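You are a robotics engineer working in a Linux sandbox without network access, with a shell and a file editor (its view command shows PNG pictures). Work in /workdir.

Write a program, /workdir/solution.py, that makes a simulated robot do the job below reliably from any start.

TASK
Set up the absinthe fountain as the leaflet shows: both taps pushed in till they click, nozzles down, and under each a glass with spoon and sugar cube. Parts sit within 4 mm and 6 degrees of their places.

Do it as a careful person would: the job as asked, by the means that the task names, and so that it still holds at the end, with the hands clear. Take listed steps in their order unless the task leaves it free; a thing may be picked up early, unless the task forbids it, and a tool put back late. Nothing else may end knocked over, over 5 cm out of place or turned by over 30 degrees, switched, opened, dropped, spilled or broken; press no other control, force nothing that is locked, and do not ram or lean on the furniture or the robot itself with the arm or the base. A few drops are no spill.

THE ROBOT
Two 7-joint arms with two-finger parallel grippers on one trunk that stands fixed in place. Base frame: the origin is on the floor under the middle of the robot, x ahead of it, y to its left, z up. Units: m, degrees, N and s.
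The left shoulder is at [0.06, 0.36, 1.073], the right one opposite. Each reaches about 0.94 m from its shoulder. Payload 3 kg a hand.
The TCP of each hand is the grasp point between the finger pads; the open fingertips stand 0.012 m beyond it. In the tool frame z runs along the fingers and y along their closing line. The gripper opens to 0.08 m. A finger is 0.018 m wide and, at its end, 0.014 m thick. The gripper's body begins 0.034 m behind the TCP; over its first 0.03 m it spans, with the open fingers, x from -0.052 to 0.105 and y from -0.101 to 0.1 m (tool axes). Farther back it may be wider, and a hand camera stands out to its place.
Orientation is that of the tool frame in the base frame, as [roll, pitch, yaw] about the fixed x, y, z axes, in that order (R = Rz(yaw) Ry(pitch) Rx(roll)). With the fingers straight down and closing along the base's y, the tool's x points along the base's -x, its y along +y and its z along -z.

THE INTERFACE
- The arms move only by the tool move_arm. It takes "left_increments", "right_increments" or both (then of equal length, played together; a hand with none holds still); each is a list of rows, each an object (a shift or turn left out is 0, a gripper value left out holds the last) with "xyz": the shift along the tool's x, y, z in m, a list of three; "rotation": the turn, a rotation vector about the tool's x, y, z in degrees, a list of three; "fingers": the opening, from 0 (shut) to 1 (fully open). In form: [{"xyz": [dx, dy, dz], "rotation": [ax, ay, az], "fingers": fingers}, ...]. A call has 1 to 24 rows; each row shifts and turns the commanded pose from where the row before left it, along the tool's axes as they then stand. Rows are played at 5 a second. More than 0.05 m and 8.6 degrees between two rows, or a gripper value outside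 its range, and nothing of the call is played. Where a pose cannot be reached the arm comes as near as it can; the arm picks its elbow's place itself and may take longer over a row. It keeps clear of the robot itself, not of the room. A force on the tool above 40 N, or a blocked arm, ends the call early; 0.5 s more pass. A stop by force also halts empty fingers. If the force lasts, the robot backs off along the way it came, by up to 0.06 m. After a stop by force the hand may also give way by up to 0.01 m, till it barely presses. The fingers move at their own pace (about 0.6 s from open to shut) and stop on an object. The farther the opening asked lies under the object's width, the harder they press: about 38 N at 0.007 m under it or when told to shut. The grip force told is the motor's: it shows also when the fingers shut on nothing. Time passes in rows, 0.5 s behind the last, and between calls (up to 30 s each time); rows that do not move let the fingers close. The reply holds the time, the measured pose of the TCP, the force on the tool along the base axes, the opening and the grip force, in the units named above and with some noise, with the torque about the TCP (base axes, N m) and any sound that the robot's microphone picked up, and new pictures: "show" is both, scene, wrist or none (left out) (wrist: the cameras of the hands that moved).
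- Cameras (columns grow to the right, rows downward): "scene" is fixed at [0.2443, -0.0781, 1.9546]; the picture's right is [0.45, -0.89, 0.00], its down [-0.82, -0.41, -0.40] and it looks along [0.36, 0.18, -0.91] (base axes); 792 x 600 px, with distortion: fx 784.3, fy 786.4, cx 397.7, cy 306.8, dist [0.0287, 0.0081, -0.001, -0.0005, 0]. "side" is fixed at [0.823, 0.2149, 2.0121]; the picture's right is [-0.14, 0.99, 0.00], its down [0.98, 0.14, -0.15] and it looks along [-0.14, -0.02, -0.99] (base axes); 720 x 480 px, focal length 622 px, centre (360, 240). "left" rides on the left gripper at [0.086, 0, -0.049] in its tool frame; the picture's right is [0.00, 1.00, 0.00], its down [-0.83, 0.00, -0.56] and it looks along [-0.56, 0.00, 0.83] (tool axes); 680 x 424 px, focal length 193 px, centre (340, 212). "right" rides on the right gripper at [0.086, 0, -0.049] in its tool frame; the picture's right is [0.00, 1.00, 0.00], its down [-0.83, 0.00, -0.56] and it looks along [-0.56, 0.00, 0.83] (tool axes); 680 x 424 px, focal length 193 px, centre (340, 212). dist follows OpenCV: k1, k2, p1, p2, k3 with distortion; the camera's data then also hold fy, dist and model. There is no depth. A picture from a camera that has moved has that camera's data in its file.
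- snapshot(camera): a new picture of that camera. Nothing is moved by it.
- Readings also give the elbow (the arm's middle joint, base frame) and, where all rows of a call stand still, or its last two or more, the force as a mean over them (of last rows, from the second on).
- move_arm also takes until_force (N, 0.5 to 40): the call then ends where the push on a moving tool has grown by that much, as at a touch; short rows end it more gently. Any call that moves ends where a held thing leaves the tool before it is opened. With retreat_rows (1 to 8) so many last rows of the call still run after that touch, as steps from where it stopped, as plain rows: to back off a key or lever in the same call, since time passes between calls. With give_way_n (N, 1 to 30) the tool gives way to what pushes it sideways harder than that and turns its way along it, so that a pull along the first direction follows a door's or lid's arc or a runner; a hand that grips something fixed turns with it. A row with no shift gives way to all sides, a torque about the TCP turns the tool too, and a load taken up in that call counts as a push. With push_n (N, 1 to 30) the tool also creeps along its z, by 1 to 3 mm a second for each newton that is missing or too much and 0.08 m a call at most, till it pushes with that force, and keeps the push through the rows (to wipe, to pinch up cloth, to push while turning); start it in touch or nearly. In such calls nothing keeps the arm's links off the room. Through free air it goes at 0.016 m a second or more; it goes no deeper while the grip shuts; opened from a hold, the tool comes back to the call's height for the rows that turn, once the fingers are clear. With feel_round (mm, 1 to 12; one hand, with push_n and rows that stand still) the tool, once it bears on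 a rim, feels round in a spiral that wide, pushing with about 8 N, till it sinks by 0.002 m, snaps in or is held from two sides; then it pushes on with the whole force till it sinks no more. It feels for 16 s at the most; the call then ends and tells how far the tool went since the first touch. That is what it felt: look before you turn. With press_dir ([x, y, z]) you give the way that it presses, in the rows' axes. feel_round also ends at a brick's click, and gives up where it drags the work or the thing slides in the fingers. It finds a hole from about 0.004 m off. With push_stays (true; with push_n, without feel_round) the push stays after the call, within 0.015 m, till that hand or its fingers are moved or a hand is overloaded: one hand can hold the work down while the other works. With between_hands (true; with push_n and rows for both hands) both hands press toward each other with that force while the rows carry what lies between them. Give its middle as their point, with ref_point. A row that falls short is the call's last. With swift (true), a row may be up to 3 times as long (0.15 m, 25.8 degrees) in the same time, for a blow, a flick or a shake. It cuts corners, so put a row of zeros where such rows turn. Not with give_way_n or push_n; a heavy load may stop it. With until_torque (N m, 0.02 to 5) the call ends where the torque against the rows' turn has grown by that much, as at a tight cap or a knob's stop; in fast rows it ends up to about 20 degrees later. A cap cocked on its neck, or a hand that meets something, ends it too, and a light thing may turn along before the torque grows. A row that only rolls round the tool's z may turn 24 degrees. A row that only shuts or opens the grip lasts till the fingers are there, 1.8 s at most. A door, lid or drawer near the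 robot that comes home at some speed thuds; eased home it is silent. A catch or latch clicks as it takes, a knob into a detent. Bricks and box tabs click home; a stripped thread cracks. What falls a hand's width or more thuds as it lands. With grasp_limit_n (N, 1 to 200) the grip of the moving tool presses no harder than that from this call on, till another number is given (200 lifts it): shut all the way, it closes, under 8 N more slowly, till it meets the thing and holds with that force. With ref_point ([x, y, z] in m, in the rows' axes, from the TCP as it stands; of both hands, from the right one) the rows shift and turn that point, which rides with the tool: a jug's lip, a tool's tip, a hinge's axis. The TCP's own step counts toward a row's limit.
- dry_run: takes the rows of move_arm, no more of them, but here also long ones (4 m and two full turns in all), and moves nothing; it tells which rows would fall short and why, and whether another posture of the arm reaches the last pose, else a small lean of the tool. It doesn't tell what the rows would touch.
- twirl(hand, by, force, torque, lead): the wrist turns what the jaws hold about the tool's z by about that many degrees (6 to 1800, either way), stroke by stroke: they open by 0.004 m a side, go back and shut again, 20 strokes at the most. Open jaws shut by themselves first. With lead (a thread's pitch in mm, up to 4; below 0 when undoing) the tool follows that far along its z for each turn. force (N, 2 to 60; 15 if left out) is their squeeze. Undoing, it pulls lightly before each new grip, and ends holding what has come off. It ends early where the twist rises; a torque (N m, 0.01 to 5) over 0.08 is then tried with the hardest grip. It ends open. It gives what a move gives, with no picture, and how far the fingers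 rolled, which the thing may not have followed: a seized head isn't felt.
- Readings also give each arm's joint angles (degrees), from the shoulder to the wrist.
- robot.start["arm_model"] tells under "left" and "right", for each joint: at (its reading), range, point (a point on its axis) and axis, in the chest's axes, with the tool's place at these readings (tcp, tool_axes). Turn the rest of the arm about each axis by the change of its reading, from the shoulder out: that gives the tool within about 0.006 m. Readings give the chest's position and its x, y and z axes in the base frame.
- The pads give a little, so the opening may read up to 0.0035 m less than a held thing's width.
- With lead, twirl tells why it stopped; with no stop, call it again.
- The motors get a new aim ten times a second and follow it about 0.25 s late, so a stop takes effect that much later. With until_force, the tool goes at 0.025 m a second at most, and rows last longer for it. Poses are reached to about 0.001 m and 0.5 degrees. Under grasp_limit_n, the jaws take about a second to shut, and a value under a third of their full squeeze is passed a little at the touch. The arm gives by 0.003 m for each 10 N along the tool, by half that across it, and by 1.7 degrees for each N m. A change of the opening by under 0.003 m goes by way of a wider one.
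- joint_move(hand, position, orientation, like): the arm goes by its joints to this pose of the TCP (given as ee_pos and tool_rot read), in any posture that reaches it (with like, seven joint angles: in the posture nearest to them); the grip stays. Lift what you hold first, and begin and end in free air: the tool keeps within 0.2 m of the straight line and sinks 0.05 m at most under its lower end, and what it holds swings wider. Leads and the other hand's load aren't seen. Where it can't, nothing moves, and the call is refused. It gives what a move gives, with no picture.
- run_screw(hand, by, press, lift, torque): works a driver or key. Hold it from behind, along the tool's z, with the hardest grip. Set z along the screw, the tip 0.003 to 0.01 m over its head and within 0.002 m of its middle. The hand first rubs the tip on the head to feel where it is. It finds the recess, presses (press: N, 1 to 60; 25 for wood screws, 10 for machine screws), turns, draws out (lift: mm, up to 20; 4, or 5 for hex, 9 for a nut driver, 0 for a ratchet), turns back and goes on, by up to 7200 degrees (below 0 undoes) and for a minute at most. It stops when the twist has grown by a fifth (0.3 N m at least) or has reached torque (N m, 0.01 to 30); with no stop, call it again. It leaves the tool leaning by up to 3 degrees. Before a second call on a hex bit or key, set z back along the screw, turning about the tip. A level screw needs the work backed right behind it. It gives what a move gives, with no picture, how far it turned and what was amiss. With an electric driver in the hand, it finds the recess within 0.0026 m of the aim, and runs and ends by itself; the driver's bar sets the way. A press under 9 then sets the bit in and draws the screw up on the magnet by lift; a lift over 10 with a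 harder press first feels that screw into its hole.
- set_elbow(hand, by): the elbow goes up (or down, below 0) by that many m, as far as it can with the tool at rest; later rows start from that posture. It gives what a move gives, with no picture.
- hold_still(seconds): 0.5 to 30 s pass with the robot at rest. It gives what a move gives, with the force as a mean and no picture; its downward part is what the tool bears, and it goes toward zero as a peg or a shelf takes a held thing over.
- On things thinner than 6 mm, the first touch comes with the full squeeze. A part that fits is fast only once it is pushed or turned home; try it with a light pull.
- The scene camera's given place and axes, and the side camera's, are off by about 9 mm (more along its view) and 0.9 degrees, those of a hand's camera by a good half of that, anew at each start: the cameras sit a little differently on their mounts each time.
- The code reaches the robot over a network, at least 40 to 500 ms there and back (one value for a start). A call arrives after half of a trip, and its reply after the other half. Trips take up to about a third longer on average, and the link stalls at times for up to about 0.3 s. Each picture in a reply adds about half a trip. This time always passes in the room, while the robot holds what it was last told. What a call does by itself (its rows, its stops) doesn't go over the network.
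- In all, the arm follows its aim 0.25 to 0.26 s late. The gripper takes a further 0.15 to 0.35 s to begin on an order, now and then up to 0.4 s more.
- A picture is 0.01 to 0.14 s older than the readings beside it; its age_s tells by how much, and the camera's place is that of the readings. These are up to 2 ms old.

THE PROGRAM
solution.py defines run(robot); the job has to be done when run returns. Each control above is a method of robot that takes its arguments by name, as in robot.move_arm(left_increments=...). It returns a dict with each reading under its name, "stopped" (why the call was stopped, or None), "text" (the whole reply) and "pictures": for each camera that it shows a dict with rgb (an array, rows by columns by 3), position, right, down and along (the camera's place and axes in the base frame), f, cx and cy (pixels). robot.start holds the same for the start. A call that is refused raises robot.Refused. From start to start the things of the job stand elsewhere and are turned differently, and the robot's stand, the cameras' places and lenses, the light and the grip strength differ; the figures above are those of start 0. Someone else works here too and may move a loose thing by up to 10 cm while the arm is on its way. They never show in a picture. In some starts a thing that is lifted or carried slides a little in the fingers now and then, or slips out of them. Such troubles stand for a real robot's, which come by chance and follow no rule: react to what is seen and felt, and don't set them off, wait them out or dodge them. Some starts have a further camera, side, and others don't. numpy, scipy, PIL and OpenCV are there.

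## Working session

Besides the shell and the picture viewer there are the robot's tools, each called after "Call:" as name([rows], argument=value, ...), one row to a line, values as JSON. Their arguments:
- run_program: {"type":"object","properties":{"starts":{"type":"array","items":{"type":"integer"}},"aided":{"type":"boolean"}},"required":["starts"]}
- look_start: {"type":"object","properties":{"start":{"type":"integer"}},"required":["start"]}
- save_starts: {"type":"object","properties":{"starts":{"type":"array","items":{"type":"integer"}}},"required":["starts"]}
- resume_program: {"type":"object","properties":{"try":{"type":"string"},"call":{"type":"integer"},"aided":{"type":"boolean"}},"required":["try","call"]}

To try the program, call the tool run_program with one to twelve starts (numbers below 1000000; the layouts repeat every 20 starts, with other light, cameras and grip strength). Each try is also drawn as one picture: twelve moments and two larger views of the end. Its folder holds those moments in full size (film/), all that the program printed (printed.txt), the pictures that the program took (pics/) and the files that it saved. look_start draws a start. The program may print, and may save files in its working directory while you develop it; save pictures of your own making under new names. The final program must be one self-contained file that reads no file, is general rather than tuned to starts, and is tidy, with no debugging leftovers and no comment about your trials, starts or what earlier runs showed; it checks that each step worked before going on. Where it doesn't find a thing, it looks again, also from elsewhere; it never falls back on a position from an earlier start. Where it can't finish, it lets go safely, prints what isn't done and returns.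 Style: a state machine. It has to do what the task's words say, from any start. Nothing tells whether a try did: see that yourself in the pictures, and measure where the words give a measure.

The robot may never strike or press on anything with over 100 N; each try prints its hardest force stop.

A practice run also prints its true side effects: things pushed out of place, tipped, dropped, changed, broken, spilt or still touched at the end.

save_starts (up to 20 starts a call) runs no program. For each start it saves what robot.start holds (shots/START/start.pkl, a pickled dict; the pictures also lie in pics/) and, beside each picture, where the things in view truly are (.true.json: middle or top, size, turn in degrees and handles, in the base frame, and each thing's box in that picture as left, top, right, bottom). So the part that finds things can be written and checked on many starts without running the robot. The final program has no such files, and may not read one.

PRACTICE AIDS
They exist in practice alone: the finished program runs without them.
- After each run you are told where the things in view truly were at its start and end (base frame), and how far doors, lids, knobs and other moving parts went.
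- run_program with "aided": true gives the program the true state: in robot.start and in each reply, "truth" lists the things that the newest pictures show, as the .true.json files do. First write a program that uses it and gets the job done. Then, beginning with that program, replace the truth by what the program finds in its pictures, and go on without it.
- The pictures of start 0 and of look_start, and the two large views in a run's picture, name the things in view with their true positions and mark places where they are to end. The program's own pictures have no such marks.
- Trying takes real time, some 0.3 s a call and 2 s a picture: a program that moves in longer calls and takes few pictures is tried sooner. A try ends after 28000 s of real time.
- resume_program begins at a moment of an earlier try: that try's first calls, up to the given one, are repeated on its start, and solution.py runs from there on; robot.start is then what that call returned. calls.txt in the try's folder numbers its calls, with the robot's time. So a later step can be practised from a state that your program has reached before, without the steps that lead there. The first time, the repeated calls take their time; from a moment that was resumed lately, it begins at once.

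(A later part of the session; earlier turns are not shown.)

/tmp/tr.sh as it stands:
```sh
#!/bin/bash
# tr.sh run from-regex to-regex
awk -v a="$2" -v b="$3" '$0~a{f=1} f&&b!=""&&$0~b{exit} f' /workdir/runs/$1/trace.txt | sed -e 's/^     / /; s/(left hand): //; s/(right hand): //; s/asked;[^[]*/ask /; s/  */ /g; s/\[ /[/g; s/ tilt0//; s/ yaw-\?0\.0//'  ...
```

Call:
run_program(starts=[10,2,3,4,6,7,9,14], aided=true)

```text
start 10: the program ran to its end; ended at 1592 s after 812 calls; force stops 0; side effects: none; picture: runs/029_start10/film.png
truly, at the start (base frame, m): fountain base middle [0.79, 0.219, 0.76], turned -86.0 degrees; fountain stem middle [0.806, 0.579, 0.812], turned -18.0 degrees; fountain globe middle [0.818, 0.474, 0.807], turned -86.0 degrees; ice basket middle [0.666, 0.378, 0.778], turned 2.0 degrees; fountain lid middle [0.703, 0.597, 0.761], turned -141.0 degrees; absinthe glass middle [0.786, -0.003, 0.789], turned -72.0 degrees; absinthe spoon middle [0.64, 0.019, 0.758], turned -178.0 degrees; sugar cube middle [0.708, -0.215, 0.748], turned -121.0 degrees; absinthe glass middle [0.804, -0.097, 0.789], turned -111.0 degrees; absinthe spoon middle [0.643, -0.047, 0.758], turned -178.0 degrees; sugar cube middle [0.539, 0.056, 0.748], turned -31.0 degrees; fountain tap middle [0.652, 0.199, 0.776], turned -106.0 degrees; fountain tap middle [0.624, 0.103, 0.776], turned -106.0 degrees; spoon rest middle [0.652, -0.014, 0.748], turned -88.0 degrees; sugar dish middle [0.66, -0.135, 0.744], turned 0.0 degrees; tap block middle [0.638, 0.151, 0.753], turned -106.0 degrees
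truly, at the end (base frame, m): fountain base middle [0.79, 0.219, 0.76], turned -96.0 degrees; fountain stem middle [0.79, 0.219, 0.828], turned -96.0 degrees; fountain globe middle [0.79, 0.219, 0.948], turned -96.0 degrees; ice basket middle [0.79, 0.219, 0.989], turned -5.0 degrees; fountain lid middle [0.79, 0.218, 1.041], turned -154.0 degrees; absinthe glass middle [0.799, 0.313, 0.805], turned -78.0 degrees; absinthe spoon middle [0.772, 0.316, 0.856], turned 171.0 degrees; sugar cube middle [0.778, 0.122, 0.865], turned -97.0 degrees; absinthe glass middle [0.779, 0.122, 0.805], turned -115.0 degrees; absinthe spoon middle [0.749, 0.126, 0.856], turned 174.0 degrees; sugar cube middle [0.8, 0.311, 0.865], turned -98.0 degrees; fountain tap middle [0.798, 0.298, 0.939], turned 174.0 degrees; fountain tap middle [0.782, 0.14, 0.939], turned -6.0 degrees; tap block middle [0.639, 0.149, 0.753], turned -106.0 degrees
bench ['topple lid', 'short tap', 'off glass']
Setback in CARRY: bench drop.
The right glass does not sit true.
The tap is not seen where it was put.
The fountain is set up.

start 2: the program ran to its end; ended at 1665 s after 934 calls; force stops 0; side effects: none; picture: runs/029_start2/film.png
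truly, at the start (base frame, m): fountain base middle [0.782, 0.225, 0.76], turned -90.0 degrees; fountain stem middle [0.577, 0.485, 0.812], turned 43.0 degrees; fountain globe middle [0.704, 0.452, 0.807], turned -168.0 degrees; ice basket middle [0.664, 0.587, 0.778], turned -65.0 degrees; fountain lid middle [0.809, 0.57, 0.761], turned -132.0 degrees; absinthe glass middle [0.791, -0.011, 0.789], turned 100.0 degrees; absinthe spoon middle [0.575, 0.066, 0.758], turned 177.0 degrees; sugar cube middle [0.679, 0.21, 0.748], turned -95.0 degrees; absinthe glass middle [0.791, -0.102, 0.789], turned 120.0 degrees; absinthe spoon middle [0.572, 0.0, 0.758], turned 177.0 degrees; sugar cube middle [0.689, -0.06, 0.748], turned -175.0 degrees; fountain tap middle [0.597, 0.302, 0.776], turned -89.0 degrees; fountain tap middle [0.598, 0.202, 0.776], turned -89.0 degrees; spoon rest middle [0.584, 0.033, 0.748], turned -93.0 degrees; sugar dish middle [0.66, -0.135, 0.744], turned 0.0 degrees; tap block middle [0.598, 0.252, 0.753], turned -89.0 degrees
truly, at the end (base frame, m): fountain base middle [0.769, 0.21, 0.76], turned -96.0 degrees; fountain stem middle [0.769, 0.21, 0.828], turned -96.0 degrees; fountain globe middle [0.768, 0.21, 0.948], turned -96.0 degrees; ice basket middle [0.769, 0.211, 0.989], turned -72.0 degrees; fountain lid middle [0.769, 0.21, 1.041], turned -138.0 degrees; absinthe glass middle [0.779, 0.305, 0.805], turned 75.0 degrees; absinthe spoon middle [0.73, 0.116, 0.856], turned 174.0 degrees; sugar cube middle [0.759, 0.112, 0.865], turned -96.0 degrees; absinthe glass middle [0.759, 0.113, 0.805], turned 113.0 degrees; absinthe spoon middle [0.75, 0.309, 0.856], turned 174.0 degrees; sugar cube middle [0.779, 0.305, 0.865], turned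 173.0 degrees; fountain tap middle [0.777, 0.289, 0.939], turned 174.0 degrees; fountain tap middle [0.76, 0.131, 0.939], turned -6.0 degrees; tap block middle [0.598, 0.252, 0.753], turned -89.0 degrees; back bar lamp switch rocker middle [0.57, 0.735, 1.193], turned to 7.0 degrees (shut -7.0, open 7.0)
truly, parts that move: back bar lamp switch rocker turns from -7 (shut) to 7 (open) degrees: 7 at the start, 7 to 7 on the way, 7 at the end
bench ['topple stem', 'topple glass']
Setback in CARRY: bench drop.
The stem is not seen where it was put.
The globe does not sit true.
Setback in CARRY: bench drop.
The glass is not seen where it was put.
The left cube does not sit true.
The fountain is set up.

start 3: the program ran to its end; ended at 1602 s after 815 calls; force stops 0; side effects: none; picture: runs/029_start3/film.png
truly, at the start (base frame, m): fountain base middle [0.732, 0.22, 0.76], turned -86.0 degrees; fountain stem middle [0.672, 0.431, 0.812], turned -71.0 degrees; fountain globe middle [0.793, 0.467, 0.807], turned 28.0 degrees; ice basket middle [0.707, 0.665, 0.778], turned 7.0 degrees; fountain lid middle [0.924, 0.548, 0.761], turned 1.0 degrees; absinthe glass middle [0.609, -0.222, 0.789], turned 67.0 degrees; absinthe spoon middle [0.603, 0.014, 0.758], turned 175.0 degrees; sugar cube middle [0.848, 0.246, 0.748], turned 98.0 degrees; absinthe glass middle [0.774, -0.048, 0.789], turned -2.0 degrees; absinthe spoon middle [0.597, -0.052, 0.758], turned 175.0 degrees; sugar cube middle [0.555, -0.111, 0.748], turned 172.0 degrees; fountain tap middle [0.586, 0.212, 0.776], turned -82.0 degrees; fountain tap middle [0.6, 0.113, 0.776], turned -82.0 degrees; spoon rest middle [0.611, -0.02, 0.748], turned -95.0 degrees; sugar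 dish middle [0.66, -0.135, 0.744], turned 0.0 degrees; tap block middle [0.594, 0.163, 0.753], turned -82.0 degrees
truly, at the end (base frame, m): fountain base middle [0.732, 0.22, 0.76], turned -86.0 degrees; fountain stem middle [0.732, 0.22, 0.828], turned -86.0 degrees; fountain globe middle [0.732, 0.219, 0.948], turned 95.0 degrees; ice basket middle [0.732, 0.219, 0.989], turned -3.0 degrees; fountain lid middle [0.733, 0.22, 1.041], turned 6.0 degrees; absinthe glass middle [0.726, 0.315, 0.805], turned 71.0 degrees; absinthe spoon middle [0.696, 0.312, 0.856], turned -176.0 degrees; sugar cube middle [0.739, 0.121, 0.865], turned 94.0 degrees; absinthe glass middle [0.74, 0.123, 0.805], turned 20.0 degrees; absinthe spoon middle [0.711, 0.12, 0.856], turned -176.0 degrees; sugar cube middle [0.727, 0.314, 0.865], turned 94.0 degrees; fountain tap middle [0.725, 0.299, 0.939], turned -175.0 degrees; fountain tap middle [0.739, 0.14, 0.939], turned 5.0 degrees; tap block middle [0.593, 0.162, 0.753], turned -82.0 degrees; back bar lamp switch rocker middle [0.57, 0.735, 1.193], turned to 7.0 degrees (shut -7.0, open 7.0)
truly, parts that move: back bar lamp switch rocker turns from -7 (shut) to 7 (open) degrees: 7 at the start, 7 to 7 on the way, 7 at the end
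bench ['topple globe', 'off glass', 'off globe']
Setback in CARRY: bench drop.
The globe is not seen where it was put.
The globe is not seen where it was put.
The right glass does not sit true.
The right spoon does not sit true.
The fountain is set up.

start 4: the program ran to its end; ended at 842 s after 481 calls; force stops 0; side effects: fountain glass a broken; picture: runs/029_start4/film.png
truly, at the start (base frame, m): fountain base middle [0.75, 0.165, 0.76], turned -91.0 degrees; fountain stem middle [0.57, 0.392, 0.812], turned -131.0 degrees; fountain globe middle [0.695, 0.438, 0.807], turned 50.0 degrees; ice basket middle [0.619, 0.583, 0.778], turned 26.0 degrees; fountain lid middle [0.795, 0.572, 0.761], turned -140.0 degrees; absinthe glass middle [0.727, -0.273, 0.789], turned 125.0 degrees; absinthe spoon middle [0.742, -0.034, 0.758], turned -170.0 degrees; sugar cube middle [0.593, -0.032, 0.748], turned 154.0 degrees; absinthe glass middle [0.881, -0.157, 0.789], turned -81.0 degrees; absinthe spoon middle [0.754, -0.099, 0.758], turned -170.0 degrees; sugar cube middle [0.849, 0.087, 0.748], turned -151.0 degrees; fountain tap middle [0.594, 0.215, 0.776], turned -89.0 degrees; fountain tap middle [0.596, 0.115, 0.776], turned -89.0 degrees; tap block middle [0.595, 0.165, 0.753], turned -89.0 degrees; sugar dish middle [0.66, -0.185, 0.744], turned 0.0 degrees; spoon rest middle [0.759, -0.065, 0.748], turned -80.0 degrees
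truly, at the end (base frame, m): fountain base middle [0.75, 0.165, 0.76], turned -91.0 degrees; fountain stem middle [0.75, 0.165, 0.828], turned -93.0 degrees; fountain globe middle [0.75, 0.165, 0.948], turned 89.0 degrees; ice basket middle [0.75, 0.165, 0.989], turned 113.0 degrees; fountain lid middle [0.75, 0.164, 1.041], turned -140.0 degrees; absinthe glass middle [2.973, 5.737, -59.958], turned 174.0 degrees; absinthe spoon middle [0.742, -0.034, 0.758], turned -170.0 degrees; sugar cube middle [0.593, -0.032, 0.748], turned 154.0 degrees; absinthe glass middle [0.881, -0.157, 0.789], turned -81.0 degrees; absinthe spoon middle [0.754, -0.099, 0.758], turned -170.0 degrees; sugar cube middle [0.581, -0.099, 0.748], turned 178.0 degrees; fountain tap middle [0.594, 0.215, 0.776], turned -89.0 degrees; fountain tap middle [0.596, 0.115, 0.776], turned -89.0 degrees; tap block middle [0.595, 0.165, 0.753], turned -89.0 degrees; sugar dish middle [0.66, -0.185, 0.744], turned 0.0 degrees
truly, parts that move: back bar lamp switch rocker turns from -7 (shut) to 7 (open) degrees: 7 at the start, 7 to 7 on the way, 7 at the end
bench ['topple glass', 'topple basket']
Setback in SEAT: the globe did not go in.
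Setback in CARRY: bench drop.
Setback in CARRY: bench drop.
Setback in RECOVER: the right hand did not get through (it fell short).
The glass is no longer where it was.
The glass was not found again.
Not done: left glass, right glass, left spoon, right spoon, left cube, right cube, left tap, right tap.

start 6: the program ran to its end; ended at 1254 s after 715 calls; force stops 0; side effects: none; picture: runs/029_start6/film.png
truly, at the start (base frame, m): fountain base middle [0.816, 0.085, 0.76], turned 84.0 degrees; fountain stem middle [0.587, 0.43, 0.812], turned 14.0 degrees; fountain globe middle [0.763, 0.372, 0.807], turned -78.0 degrees; ice basket middle [0.59, 0.243, 0.778], turned 14.0 degrees; fountain lid middle [0.816, 0.528, 0.761], turned 23.0 degrees; absinthe glass middle [0.876, -0.339, 0.789], turned -25.0 degrees; absinthe spoon middle [0.644, -0.06, 0.758], turned -173.0 degrees; sugar cube middle [0.878, -0.114, 0.748], turned -12.0 degrees; absinthe glass middle [0.793, -0.206, 0.789], turned -8.0 degrees; absinthe spoon middle [0.652, -0.126, 0.758], turned -173.0 degrees; sugar cube middle [0.67, 0.074, 0.748], turned 78.0 degrees; fountain tap middle [0.578, 0.137, 0.776], turned -82.0 degrees; fountain tap middle [0.592, 0.038, 0.776], turned -82.0 degrees; sugar dish middle [0.66, -0.285, 0.744], turned 0.0 degrees; spoon rest middle [0.659, -0.091, 0.748], turned -83.0 degrees; tap block middle [0.585, 0.087, 0.753], turned -82.0 degrees
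truly, at the end (base frame, m): fountain base middle [0.802, 0.13, 0.76], turned -96.0 degrees; fountain stem middle [0.803, 0.129, 0.828], turned 84.0 degrees; fountain globe middle [0.803, 0.13, 0.948], turned -96.0 degrees; ice basket middle [0.803, 0.131, 0.989], turned 7.0 degrees; fountain lid middle [0.803, 0.132, 1.041], turned -13.0 degrees; absinthe glass middle [0.792, 0.035, 0.805], turned -16.0 degrees; absinthe spoon middle [0.764, 0.039, 0.856], turned 174.0 degrees; sugar cube middle [0.793, 0.035, 0.865], turned -7.0 degrees; absinthe glass middle [0.812, 0.224, 0.805], turned -124.0 degrees; absinthe spoon middle [0.785, 0.227, 0.856], turned 175.0 degrees; sugar cube middle [0.813, 0.224, 0.865], turned 85.0 degrees; fountain tap middle [0.829, 0.286, 0.752], turned 106.0 degrees; fountain tap middle [0.794, 0.051, 0.939], turned -6.0 degrees; sugar dish middle [0.66, -0.285, 0.744], turned 0.0 degrees; tap block middle [0.585, 0.087, 0.753], turned -82.0 degrees
truly, parts that move: back bar lamp switch rocker turns from -7 (shut) to 7 (open) degrees: 7 at the start, 7 to 7 on the way, 7 at the end
bench ['off glass', 'off globe', 'short tap']
The right glass does not sit true.
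The right glass does not sit true.
The cube is not seen where it was put.
The tap is not seen where it was put.
No way found to set the left tap.
Not done: left tap.

start 7: the program ran to its end; ended at 1182 s after 651 calls; force stops 0; side effects: none; picture: runs/029_start7/film.png
truly, at the start (base frame, m): fountain base middle [0.794, 0.252, 0.76], turned -91.0 degrees; fountain stem middle [0.831, 0.639, 0.812], turned -39.0 degrees; fountain globe middle [0.769, 0.492, 0.807], turned 111.0 degrees; ice basket middle [0.62, 0.435, 0.778], turned 122.0 degrees; fountain lid middle [0.638, 0.61, 0.761], turned -64.0 degrees; absinthe glass middle [0.806, -0.114, 0.789], turned -50.0 degrees; absinthe spoon middle [0.589, 0.102, 0.758], turned 167.0 degrees; sugar cube middle [0.552, -0.071, 0.748], turned -86.0 degrees; absinthe glass middle [0.831, -0.011, 0.789], turned -90.0 degrees; absinthe spoon middle [0.574, 0.038, 0.758], turned 167.0 degrees; sugar cube middle [0.702, 0.012, 0.748], turned 13.0 degrees; fountain tap middle [0.602, 0.312, 0.776], turned -79.0 degrees; fountain tap middle [0.62, 0.213, 0.776], turned -79.0 degrees; tap block middle [0.611, 0.263, 0.753], turned -79.0 degrees; spoon rest middle [0.593, 0.067, 0.748], turned -103.0 degrees; sugar dish middle [0.66, -0.085, 0.744], turned 0.0 degrees
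truly, at the end (base frame, m): fountain base middle [0.78, 0.266, 0.76], turned -96.0 degrees; fountain stem middle [0.78, 0.266, 0.828], turned -96.0 degrees; fountain globe middle [0.78, 0.266, 0.948], turned 84.0 degrees; ice basket middle [0.78, 0.268, 0.989], turned 112.0 degrees; fountain lid middle [0.78, 0.268, 1.041], turned -71.0 degrees; absinthe glass middle [0.79, 0.362, 0.805], turned -40.0 degrees; absinthe spoon middle [0.743, 0.178, 0.856], turned 177.0 degrees; sugar cube middle [0.771, 0.178, 0.865], turned -3.0 degrees; absinthe glass middle [0.771, 0.171, 0.805], turned -50.0 degrees; absinthe spoon middle [0.76, 0.366, 0.856], turned 174.0 degrees; sugar cube middle [0.789, 0.361, 0.865], turned -6.0 degrees; fountain tap middle [0.772, 0.187, 0.939], turned -6.0 degrees; fountain tap middle [0.958, -0.13, 0.749], turned -3.0 degrees; tap block middle [0.611, 0.263, 0.753], turned -80.0 degrees
truly, parts that move: back bar lamp switch rocker turns from -7 (shut) to 7 (open) degrees: 7 at the start, 7 to 7 on the way, 7 at the end
bench ['topple globe', 'short tap']
Setback in CARRY: the stem is not in the fingers.
Setback in CARRY: bench drop.
The tap is not seen where it was put.
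No way found to set the left tap.
Not done: left tap.

start 9: the program ran to its end; ended at 1433 s after 728 calls; force stops 0; side effects: none; picture: runs/029_start9/film.png
truly, at the start (base frame, m): fountain base middle [0.754, 0.16, 0.76], turned -99.0 degrees; fountain stem middle [0.606, 0.469, 0.812], turned -55.0 degrees; fountain globe middle [0.794, 0.418, 0.807], turned -124.0 degrees; ice basket middle [0.722, 0.557, 0.778], turned -48.0 degrees; fountain lid middle [0.846, 0.576, 0.761], turned 133.0 degrees; absinthe glass middle [0.801, -0.078, 0.789], turned -111.0 degrees; absinthe spoon middle [0.667, -0.068, 0.758], turned 176.0 degrees; sugar cube middle [0.86, -0.222, 0.748], turned 71.0 degrees; absinthe glass middle [0.797, -0.186, 0.789], turned -108.0 degrees; absinthe spoon middle [0.662, -0.134, 0.758], turned 176.0 degrees; sugar cube middle [0.763, -0.327, 0.748], turned -122.0 degrees; fountain tap middle [0.587, 0.169, 0.776], turned -82.0 degrees; fountain tap middle [0.601, 0.069, 0.776], turned -82.0 degrees; sugar dish middle [0.66, -0.235, 0.744], turned 0.0 degrees; spoon rest middle [0.676, -0.102, 0.748], turned -94.0 degrees; back bar lamp switch rocker middle [0.57, 0.635, 1.193], turned to 7.0 degrees (shut -7.0, open 7.0)
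truly, at the end (base frame, m): fountain base middle [0.754, 0.16, 0.76], turned -99.0 degrees; fountain stem middle [0.754, 0.16, 0.828], turned -99.0 degrees; fountain globe middle [0.754, 0.16, 0.948], turned -99.0 degrees; ice basket middle [0.754, 0.16, 0.989], turned -42.0 degrees; fountain lid middle [0.754, 0.16, 1.041], turned 125.0 degrees; absinthe glass middle [0.769, 0.254, 0.805], turned -138.0 degrees; absinthe spoon middle [0.743, 0.26, 0.856], turned 171.0 degrees; sugar cube middle [0.771, 0.254, 0.865], turned 80.0 degrees; absinthe glass middle [0.74, 0.064, 0.805], turned -103.0 degrees; absinthe spoon middle [0.709, 0.068, 0.856], turned 171.0 degrees; sugar cube middle [0.737, 0.063, 0.865], turned -100.0 degrees; fountain tap middle [0.767, 0.239, 0.939], turned 171.0 degrees; fountain tap middle [0.742, 0.082, 0.939], turned -9.0 degrees; back bar lamp switch rocker middle [0.57, 0.635, 1.193], turned to 7.0 degrees (shut -7.0, open 7.0); tap block middle [0.594, 0.119, 0.753], turned -82.0 degrees; sugar dish middle [0.66, -0.235, 0.744], turned 0.0 degrees
truly, parts that move: back bar lamp switch rocker turns from -7 (shut) to 7 (open) degrees: 7 at the start, 7 to 7 on the way, 7 at the end
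bench ['topple stem', 'off glass']
Setback in CARRY: bench drop.
The right glass does not sit true.
The cube is no longer where it was.
The fountain is set up.

start 14: the program ran to its end; ended at 1193 s after 738 calls; force stops 0; side effects: none; picture: runs/029_start14/film.png
truly, at the start (base frame, m): fountain base middle [0.76, 0.172, 0.76], turned -83.0 degrees; fountain stem middle [0.586, 0.361, 0.812], turned 106.0 degrees; fountain globe middle [0.795, 0.409, 0.807], turned 174.0 degrees; ice basket middle [0.574, 0.518, 0.778], turned -90.0 degrees; fountain lid middle [0.792, 0.571, 0.761], turned 158.0 degrees; absinthe glass middle [0.787, -0.048, 0.789], turned 167.0 degrees; absinthe spoon middle [0.649, -0.027, 0.758], turned -180.0 degrees; sugar cube middle [0.67, -0.244, 0.748], turned -7.0 degrees; absinthe glass middle [0.847, -0.154, 0.789], turned 30.0 degrees; absinthe spoon middle [0.649, -0.093, 0.758], turned -180.0 degrees; sugar cube middle [0.544, -0.054, 0.748], turned -114.0 degrees; fountain tap middle [0.618, 0.258, 0.776], turned -98.0 degrees; fountain tap middle [0.604, 0.159, 0.776], turned -98.0 degrees; tap block middle [0.612, 0.208, 0.753], turned -98.0 degrees; spoon rest middle [0.66, -0.06, 0.748], turned -90.0 degrees; sugar dish middle [0.66, -0.185, 0.744], turned 0.0 degrees
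truly, at the end (base frame, m): fountain base middle [0.76, 0.172, 0.76], turned -83.0 degrees; fountain stem middle [0.76, 0.172, 0.828], turned 97.0 degrees; fountain globe middle [0.76, 0.172, 0.948], turned 97.0 degrees; ice basket middle [0.76, 0.171, 0.989], turned -82.0 degrees; fountain lid middle [0.76, 0.171, 1.041], turned 167.0 degrees; absinthe glass middle [0.771, 0.076, 0.805], turned 174.0 degrees; absinthe spoon middle [0.743, 0.072, 0.856], turned -173.0 degrees; sugar cube middle [0.773, 0.073, 0.865], turned 6.0 degrees; absinthe glass middle [0.751, 0.267, 0.805], turned 115.0 degrees; absinthe spoon middle [0.721, 0.263, 0.856], turned -173.0 degrees; sugar cube middle [0.749, 0.267, 0.865], turned -83.0 degrees; fountain tap middle [0.75, 0.251, 0.939], turned -173.0 degrees; fountain tap middle [0.77, 0.093, 0.939], turned 7.0 degrees; tap block middle [0.611, 0.208, 0.753], turned -98.0 degrees; back bar lamp switch rocker middle [0.57, 0.685, 1.193], turned to 7.0 degrees (shut -7.0, open 7.0); sugar dish middle [0.66, -0.185, 0.744], turned 0.0 degrees
truly, parts that move: back bar lamp switch rocker turns from -7 (shut) to 7 (open) degrees: 7 at the start, 7 to 7 on the way, 7 at the end
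bench ['topple glass', 'off globe']
The globe does not sit true.
The basket is no longer where it was.
Setback in CARRY: the left hand did not get through (stopped in row 11 (left hand): the held thing left the tool; the commanded pose is now the measured one).
Setback in CARRY: the left hand did not get through (stopped in row 18 (left hand): the held thing left the tool; the commanded pose is now the measured one).
Setback in CARRY: bench drop.
The fountain is set up.
```

```bash
cd /workdir; /tmp/tr.sh 029_start4 '^2 ' '^5 ' | head -70; echo ...; /tmp/tr.sh 029_start4 'FAULT topple glass' '' | head -30; echo; /tmp/tr.sh 029_start10 'inspect' ''
```

```text
2 stem@0.57,0.39>0.75,0.16:L0(-41>-1)1.8 call 66 t137 cpu3
 measure stem 2 m0.47 d [-0.3 0.3 0. ] 0.0 err[-0.3 -0.4 -0.7] yaw-0.3
 held stem w21.7 err[0.1 0.1 -0.7] yaw-0.7
 held stem w21.7 err[-0.2 -0.3 -0.4] yaw-0.3
 held stem w21.7 err[-0.4 -0.5 -0.6] yaw-0.3
 measure base 2 m0.36 d [-0.1 -0.1 0. ] 0.0 err[0.1 -0.4 -0.7] yaw-0.3
 stop 95 row 24 ask [] [0.8 -0.1 -3.1]
 lower 0.3
 measure stem 2 m0.46 d [-0.1 0.4 0. ] 0.0 err[-0. -0. -0.7] yaw-0.3
3 globe@0.69,0.44>0.75,0.16:L0(-55>-16)2.1 call 101 t193 cpu2
 measure globe 2 m0.38 d [-0.4 0.5 0. ] 0.1 err[-0.9 0.4 -0.7] yaw0.3
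 held globe w58.7 err[-0.1 0.3 -0.7] yaw0.1
 held globe w56.9 err[0.6 0.1 7.3] yaw3.7 tilt1
 held globe w56.9 err[0.2 -0.1 7.7] yaw4.2 tilt1
 slide 9.4 mm 2.0 deg err[-16.6 -26. -21.7] yaw3.7 tilt1
 measure stem 2 m0.23 d [-0.5 -0.1 0. ] 0.0 err[-0.5 -0.2 -0.7] yaw-0.3
 stop 127 row 10 ask [] [0.3 0.6 -2.1]
 lower 20.5
 held globe w56.9 err[3.6 -1.4 1.1] yaw3.7 tilt2
 slide 0.7 mm 0.3 deg err[3. -1.3 0.7] yaw3.7 tilt2
 stop 134 row 9 ask [] [0.7 0.8 -4.2]
 lower 20.1
 held globe w56.9 err[2.6 -0.7 1. ] yaw3.7 tilt2
 stop 141 row 13 ask [] [1.3 -0.2 -1.9]
 lower 15.4
 held globe w56.9 err[3.3 -1.1 -0.1] yaw3.7 tilt1
 stop 148 row 9 ask [] [-0.2 0.3 -2.9]
 lower 20.0
 held globe w56.9 err[2.6 -1.2 0.9] yaw3.6 tilt1
 slide 0.4 mm 0.3 deg err[2.9 -1.3 1.1] yaw3.6 tilt1
 stop 155 row 8 ask [] [0.6 0.2 -3. ]
 lower 20.2
 held globe w56.9 err[2.8 -1. 1.3] yaw4.1 tilt2
 stop 161 row 13 ask [] [1.4 0. -2.7]
 lower 15.1
 held globe w56.9 err[3.1 -1.2 0.5] yaw3.8 tilt2
 slide 0.8 mm 0.3 deg err[2.3 -1. 0.5] yaw3.8 tilt2
 stop 168 row 10 ask [] [0.6 1.4 -2.6]
 lower 20.3
 held globe w56.9 err[2.2 -0.7 0.3] yaw3.8 tilt2
 stop 175 row 9 ask [] [0.2 0.2 -2.5]
 lower 20.2
 held globe w56.9 err[2.6 -1.2 0.3] yaw3.8 tilt2
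 stop 182 row 13 ask [] [0.5 0.7 -2.5]
 lower 14.9
 held globe w56.9 err[2.2 -1. 0.8] yaw3.5 tilt2
 stop 189 row 10 ask [] [0.3 0. -2.9]
 lower 20.5
 held globe w56.9 err[2.1 -0.3 0.8] yaw3.9 tilt2
 slide 9.1 mm 1.7 deg err[-2.1 0.9 8.8] yaw3.9 tilt2
 stop 195 row 8 ask [] [-0.3 0. -3.6]
 lower 23.2
 held globe w56.9 err[0.5 -0.2 8.3] yaw3.5 tilt1
 slide 8.5 mm 1.0 deg err[3.7 -1.1 0.5] yaw3.5 tilt1
 stop 202 row 6 ask [] [0.5 0.3 -2.5]
 lower 24.4
 held globe w56.9 err[3.5 -0.2 5.2] yaw3.9 tilt2
 slide 8.5 mm 1.0 deg err[0.5 0.6 13. ] yaw3.9 tilt2
 stop 209 row 5 ask [] [1.1 1.5 -3. ]
 lower 27.1
 held globe w56.7 err[0.4 -0.6 11.6] yaw3.4 tilt1
 SETBACK seat the globe did not go in
 recover 211
 held globe w56.7 err[0.6 -1. 10.8] yaw3.4 tilt1
 stop 220 row 11 ask [] [-0.3 0.2 -2.5]
 lower 12.0
4 globe@0.69,0.44>0.75,0.16:L0(-160>-121)2.1 call 222 t354 cpu2
 measure globe 2 m0.40 d [0.5 1.2 0. ] -3.9 err[0.6 0.6 -0.7] yaw-0.6
 held globe w58.7 err[0.6 -0.4 -0.7] yaw-0.5
 held globe w58.7 err[0.1 0.4 -0.8] yaw0.3
...
 FAULT topple glass call 422
 topple 0.03 330
 426 ['heard: crash'] [-0.5 0. 0.7]
 recover 427
 SETBACK recover the right hand did not get through (it fell short)
 recover 430
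10 right glass@0.73,-0.27>0.75,0.07:R36(90>89)1.9 call 431 t697 cpu3
 measure glass 2 m0.04 d [0. 0. 0.] 0.0 err[-153.9 -115.9 -0.7]
 search 439
 measure dish 3 m0.25 d [-1.2 1.1 0. ] -0.4 err[-1.8 0.5 -0.7]
 finish 479
cpu 274.059675288 calls 481 wall 1549.0512766838074 MB 399 t 841.4

 inspect 797
 measure spoon 4 m0.39 d [-0.2 -3. 0. ] -2.5 err[0.4 -0.5 -0.2] yaw0.2
 measure spoon 4 m0.49 d [-0. 0.7 0. ] 0.0 err[0.9 -0.3 -0.2] yaw-0.4
 measure cube 4 m0.26 d [-0.7 -3.7 0. ] -1.9 err[0. 0.1 -0.2] yaw1.9
 measure cube 4 m0.34 d [0.5 0.1 0. ] -2.1 err[0.5 0.4 -0.2] yaw0.4
 finish 810
cpu 227.19956018 calls 812 wall 2389.867579936981 MB 403 t 1592.1
```

```bash
cd /workdir; /tmp/tr.sh 029_start3 'FAULT topple' 'basket@' | grep -v held; echo; /tmp/tr.sh 029_start2 'FAULT topple stem' 'basket@' | grep -v held
```

```text
 FAULT topple globe call 128
 topple 0.03 195
 recover 133
 search 136
4 ~globe@0.77,0.48>0.61,0.31:L26(-15>-26)2.9 call 144 t280 cpu6
 measure globe 2 m0.35 d [-1.3 0.3 0. ] 0.3 err[66. -11.5 70.5] yaw0.5 tilt88
 stop 172 row 11 ask [] [0. -0.1 -1.7]
 lower 2.8
 measure globe 2 m0.07 d [0. 0. 0.] 0.0 err[21.5 -12. 21.5] yaw-29.0 tilt88
 measure globe 5 m0.07 d [0. 0. 0.] 0.0 err[21.5 -12. 21.5] yaw-29.0 tilt88
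 search 188
 measure tap 3 m0.43 d [-0.4 0.8 0. ] 2.5 err[0.1 0.9 -0.5] yaw1.7 tilt90
5 ~globe@0.65,0.29>0.82,0.04:L37(-19>-26)4.0 call 201 t407 cpu9
 measure globe 2 m0.37 d [-0. 0.7 0. ] 0.5 err[60.1 -29.3 69.6] yaw-0.3 tilt88
 stop 230 row 11 ask [] [0.1 -0.1 -2.4]
 lower 3.8
 measure globe 2 m0.08 d [0. 0. 0.] 0.0 err[22.5 -14. -0.5] yaw9.0
 measure globe 5 m0.06 d [0. 0. 0.] 0.0 err[22.5 -14. -0.5] yaw9.0
 search 246
 measure glass 3 m0.37 d [0.1 0.4 0. ] 0.0 err[-0.2 -0.2 -0.5]
6 globe@0.80,0.06>0.73,0.22:L12(-20>64)2.3 call 260 t542 cpu2
 measure globe 2 m0.49 d [0.1 0.2 0. ] -0.1 err[-0.4 0.3 -0.5] yaw-0.2
 measure stem 2 m0.38 d [0.1 -0.2 0. ] 0.0 err[0.1 -0.2 -0.5]
 FAULT off globe call 287
 stop 292 row 13 ask [] [-0.2 -0.9 -3.1]
 lower 15.3
 stop 299 row 23 ask [] [-0.6 0. -2.8]
 lower 0.7
 measure globe 2 m0.42 d [0.2 -0.2 0. ] -0.4 err[0.3 -0.3 -0.5] yaw-0.4

 FAULT topple stem call 111
 topple 0.009425983028263543 315
 recover 116
 search 119
 measure globe 3 m0.48 d [0.3 -0.6 0. ] -0.3 err[0.7 0.1 -0.5] yaw-0.4
4 ~stem@0.56,0.48>0.71,-0.23:L29(-43>180)7.1 call 130 t248 cpu2
 measure stem 2 m0.33 d [-0.1 0.3 0. ] -0.2 err[-52.9 49. 44.7] yaw0.3 tilt93
 lower -3.6
 measure stem 2 m0.26 d [3.8 2.8 0. ] 0.3 err[75.6 1.3 47.7] yaw0.3 tilt93
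5 ~stem@0.72,-0.23>0.70,0.01:L22(-176>-171)2.8 call 163 t329 cpu7
 measure stem 2 m0.28 d [-1.9 -1.3 0. ] 0.1 err[73.7 -0.1 47.7] yaw0.4 tilt93
 stop 189 row 8 ask [] [-0.3 -0.4 -2.6]
 lower 7.3
 measure stem 2 m0.05 d [0. 0. 0.] 0.0 err[27.5 -15.5 -0.5] yaw-4.0
 measure stem 5 m0.06 d [0. 0. 0.] 0.0 err[27.5 -15.5 -0.5] yaw-4.0
 search 207
 measure glass 3 m0.35 d [-0.6 -0.1 0. ] 0.0 err[-0.8 -0.9 -0.5]
 measure glass 3 m0.33 d [-1.1 -0.5 0. ] 0.0 err[-1.1 -0.8 -0.5]
 measure spoon 3 m0.53 d [-0.1 -0.3 0. ] 0.0 err[0.1 -0.2 -0.5] yaw0.1
 measure spoon 3 m0.65 d [0.5 -0.2 0. ] -0.2 err[0.3 -0.3 -0.5] yaw-0.2
 measure spoon rest 3 m0.42 d [-0.2 -0.4 0. ] 0.2 err[0.3 -0.9 -0.5] yaw0.3
 measure cube 3 m0.55 d [0.4 -0.6 0. ] 0.9 err[0.1 -0.4 -0.5] yaw0.2
6 stem@0.67,0.03>0.77,0.21:L0(-32>-6)1.5 call 219 t428 cpu4
 measure stem 2 m0.45 d [0.1 0.1 0. ] -0.4 err[0.1 0.3 -0.5] yaw-0.5
 measure base 2 m0.38 d [0.1 -0.2 0. ] 0.1 err[0.2 -0.4 -0.5]
 stop 249 row 2 ask [] [0.8 -0.4 -2.2]
 lower -0.1
 measure stem 2 m0.48 d [-0.3 0.1 0. ] 0.0 err[-0.1 -0.3 -0.5]
7 globe@0.70,0.45>0.77,0.21:L0(-93>-21)2.3 call 255 t514 cpu2
 measure globe 2 m0.40 d [-0.5 0.6 0. ] 0.2 err[0.2 0.7 -0.5] yaw-0.2
 measure stem 2 m0.43 d [-0.6 0.2 0. ] 0.0 err[-0.6 -0.1 -0.5]
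 stop 286 row 24 ask [] [-0.8 -0.1 -2.7]
 lower 0.5
 measure globe 2 m0.39 d [0.4 0.2 0. ] -1.7 err[-0.3 0. -0.5] yaw0.3
 measure globe 5 m0.39 d [0.4 0.2 0. ] -1.7 err[-0.3 0.1 -0.5] yaw0.3
8 globe@0.77,0.21>0.77,0.21:L0(-143>-141)0.8 call 299 t582 cpu1
 measure globe 2 m0.36 d [0.1 -0. 0. ] 0.1 err[-0.2 0. -0.5] yaw0.5
 measure stem 2 m0.15 d [0. 0. 0.] 0.0 err[-0.6 -0.1 -0.5]
 stop 326 row 23 ask [] [0.4 -0.1 -3.5]
 lower 0.2
 measure globe 2 m0.36 d [0. 0.6 0. ] -0.0 err[0.4 0.4 -0.5]
```

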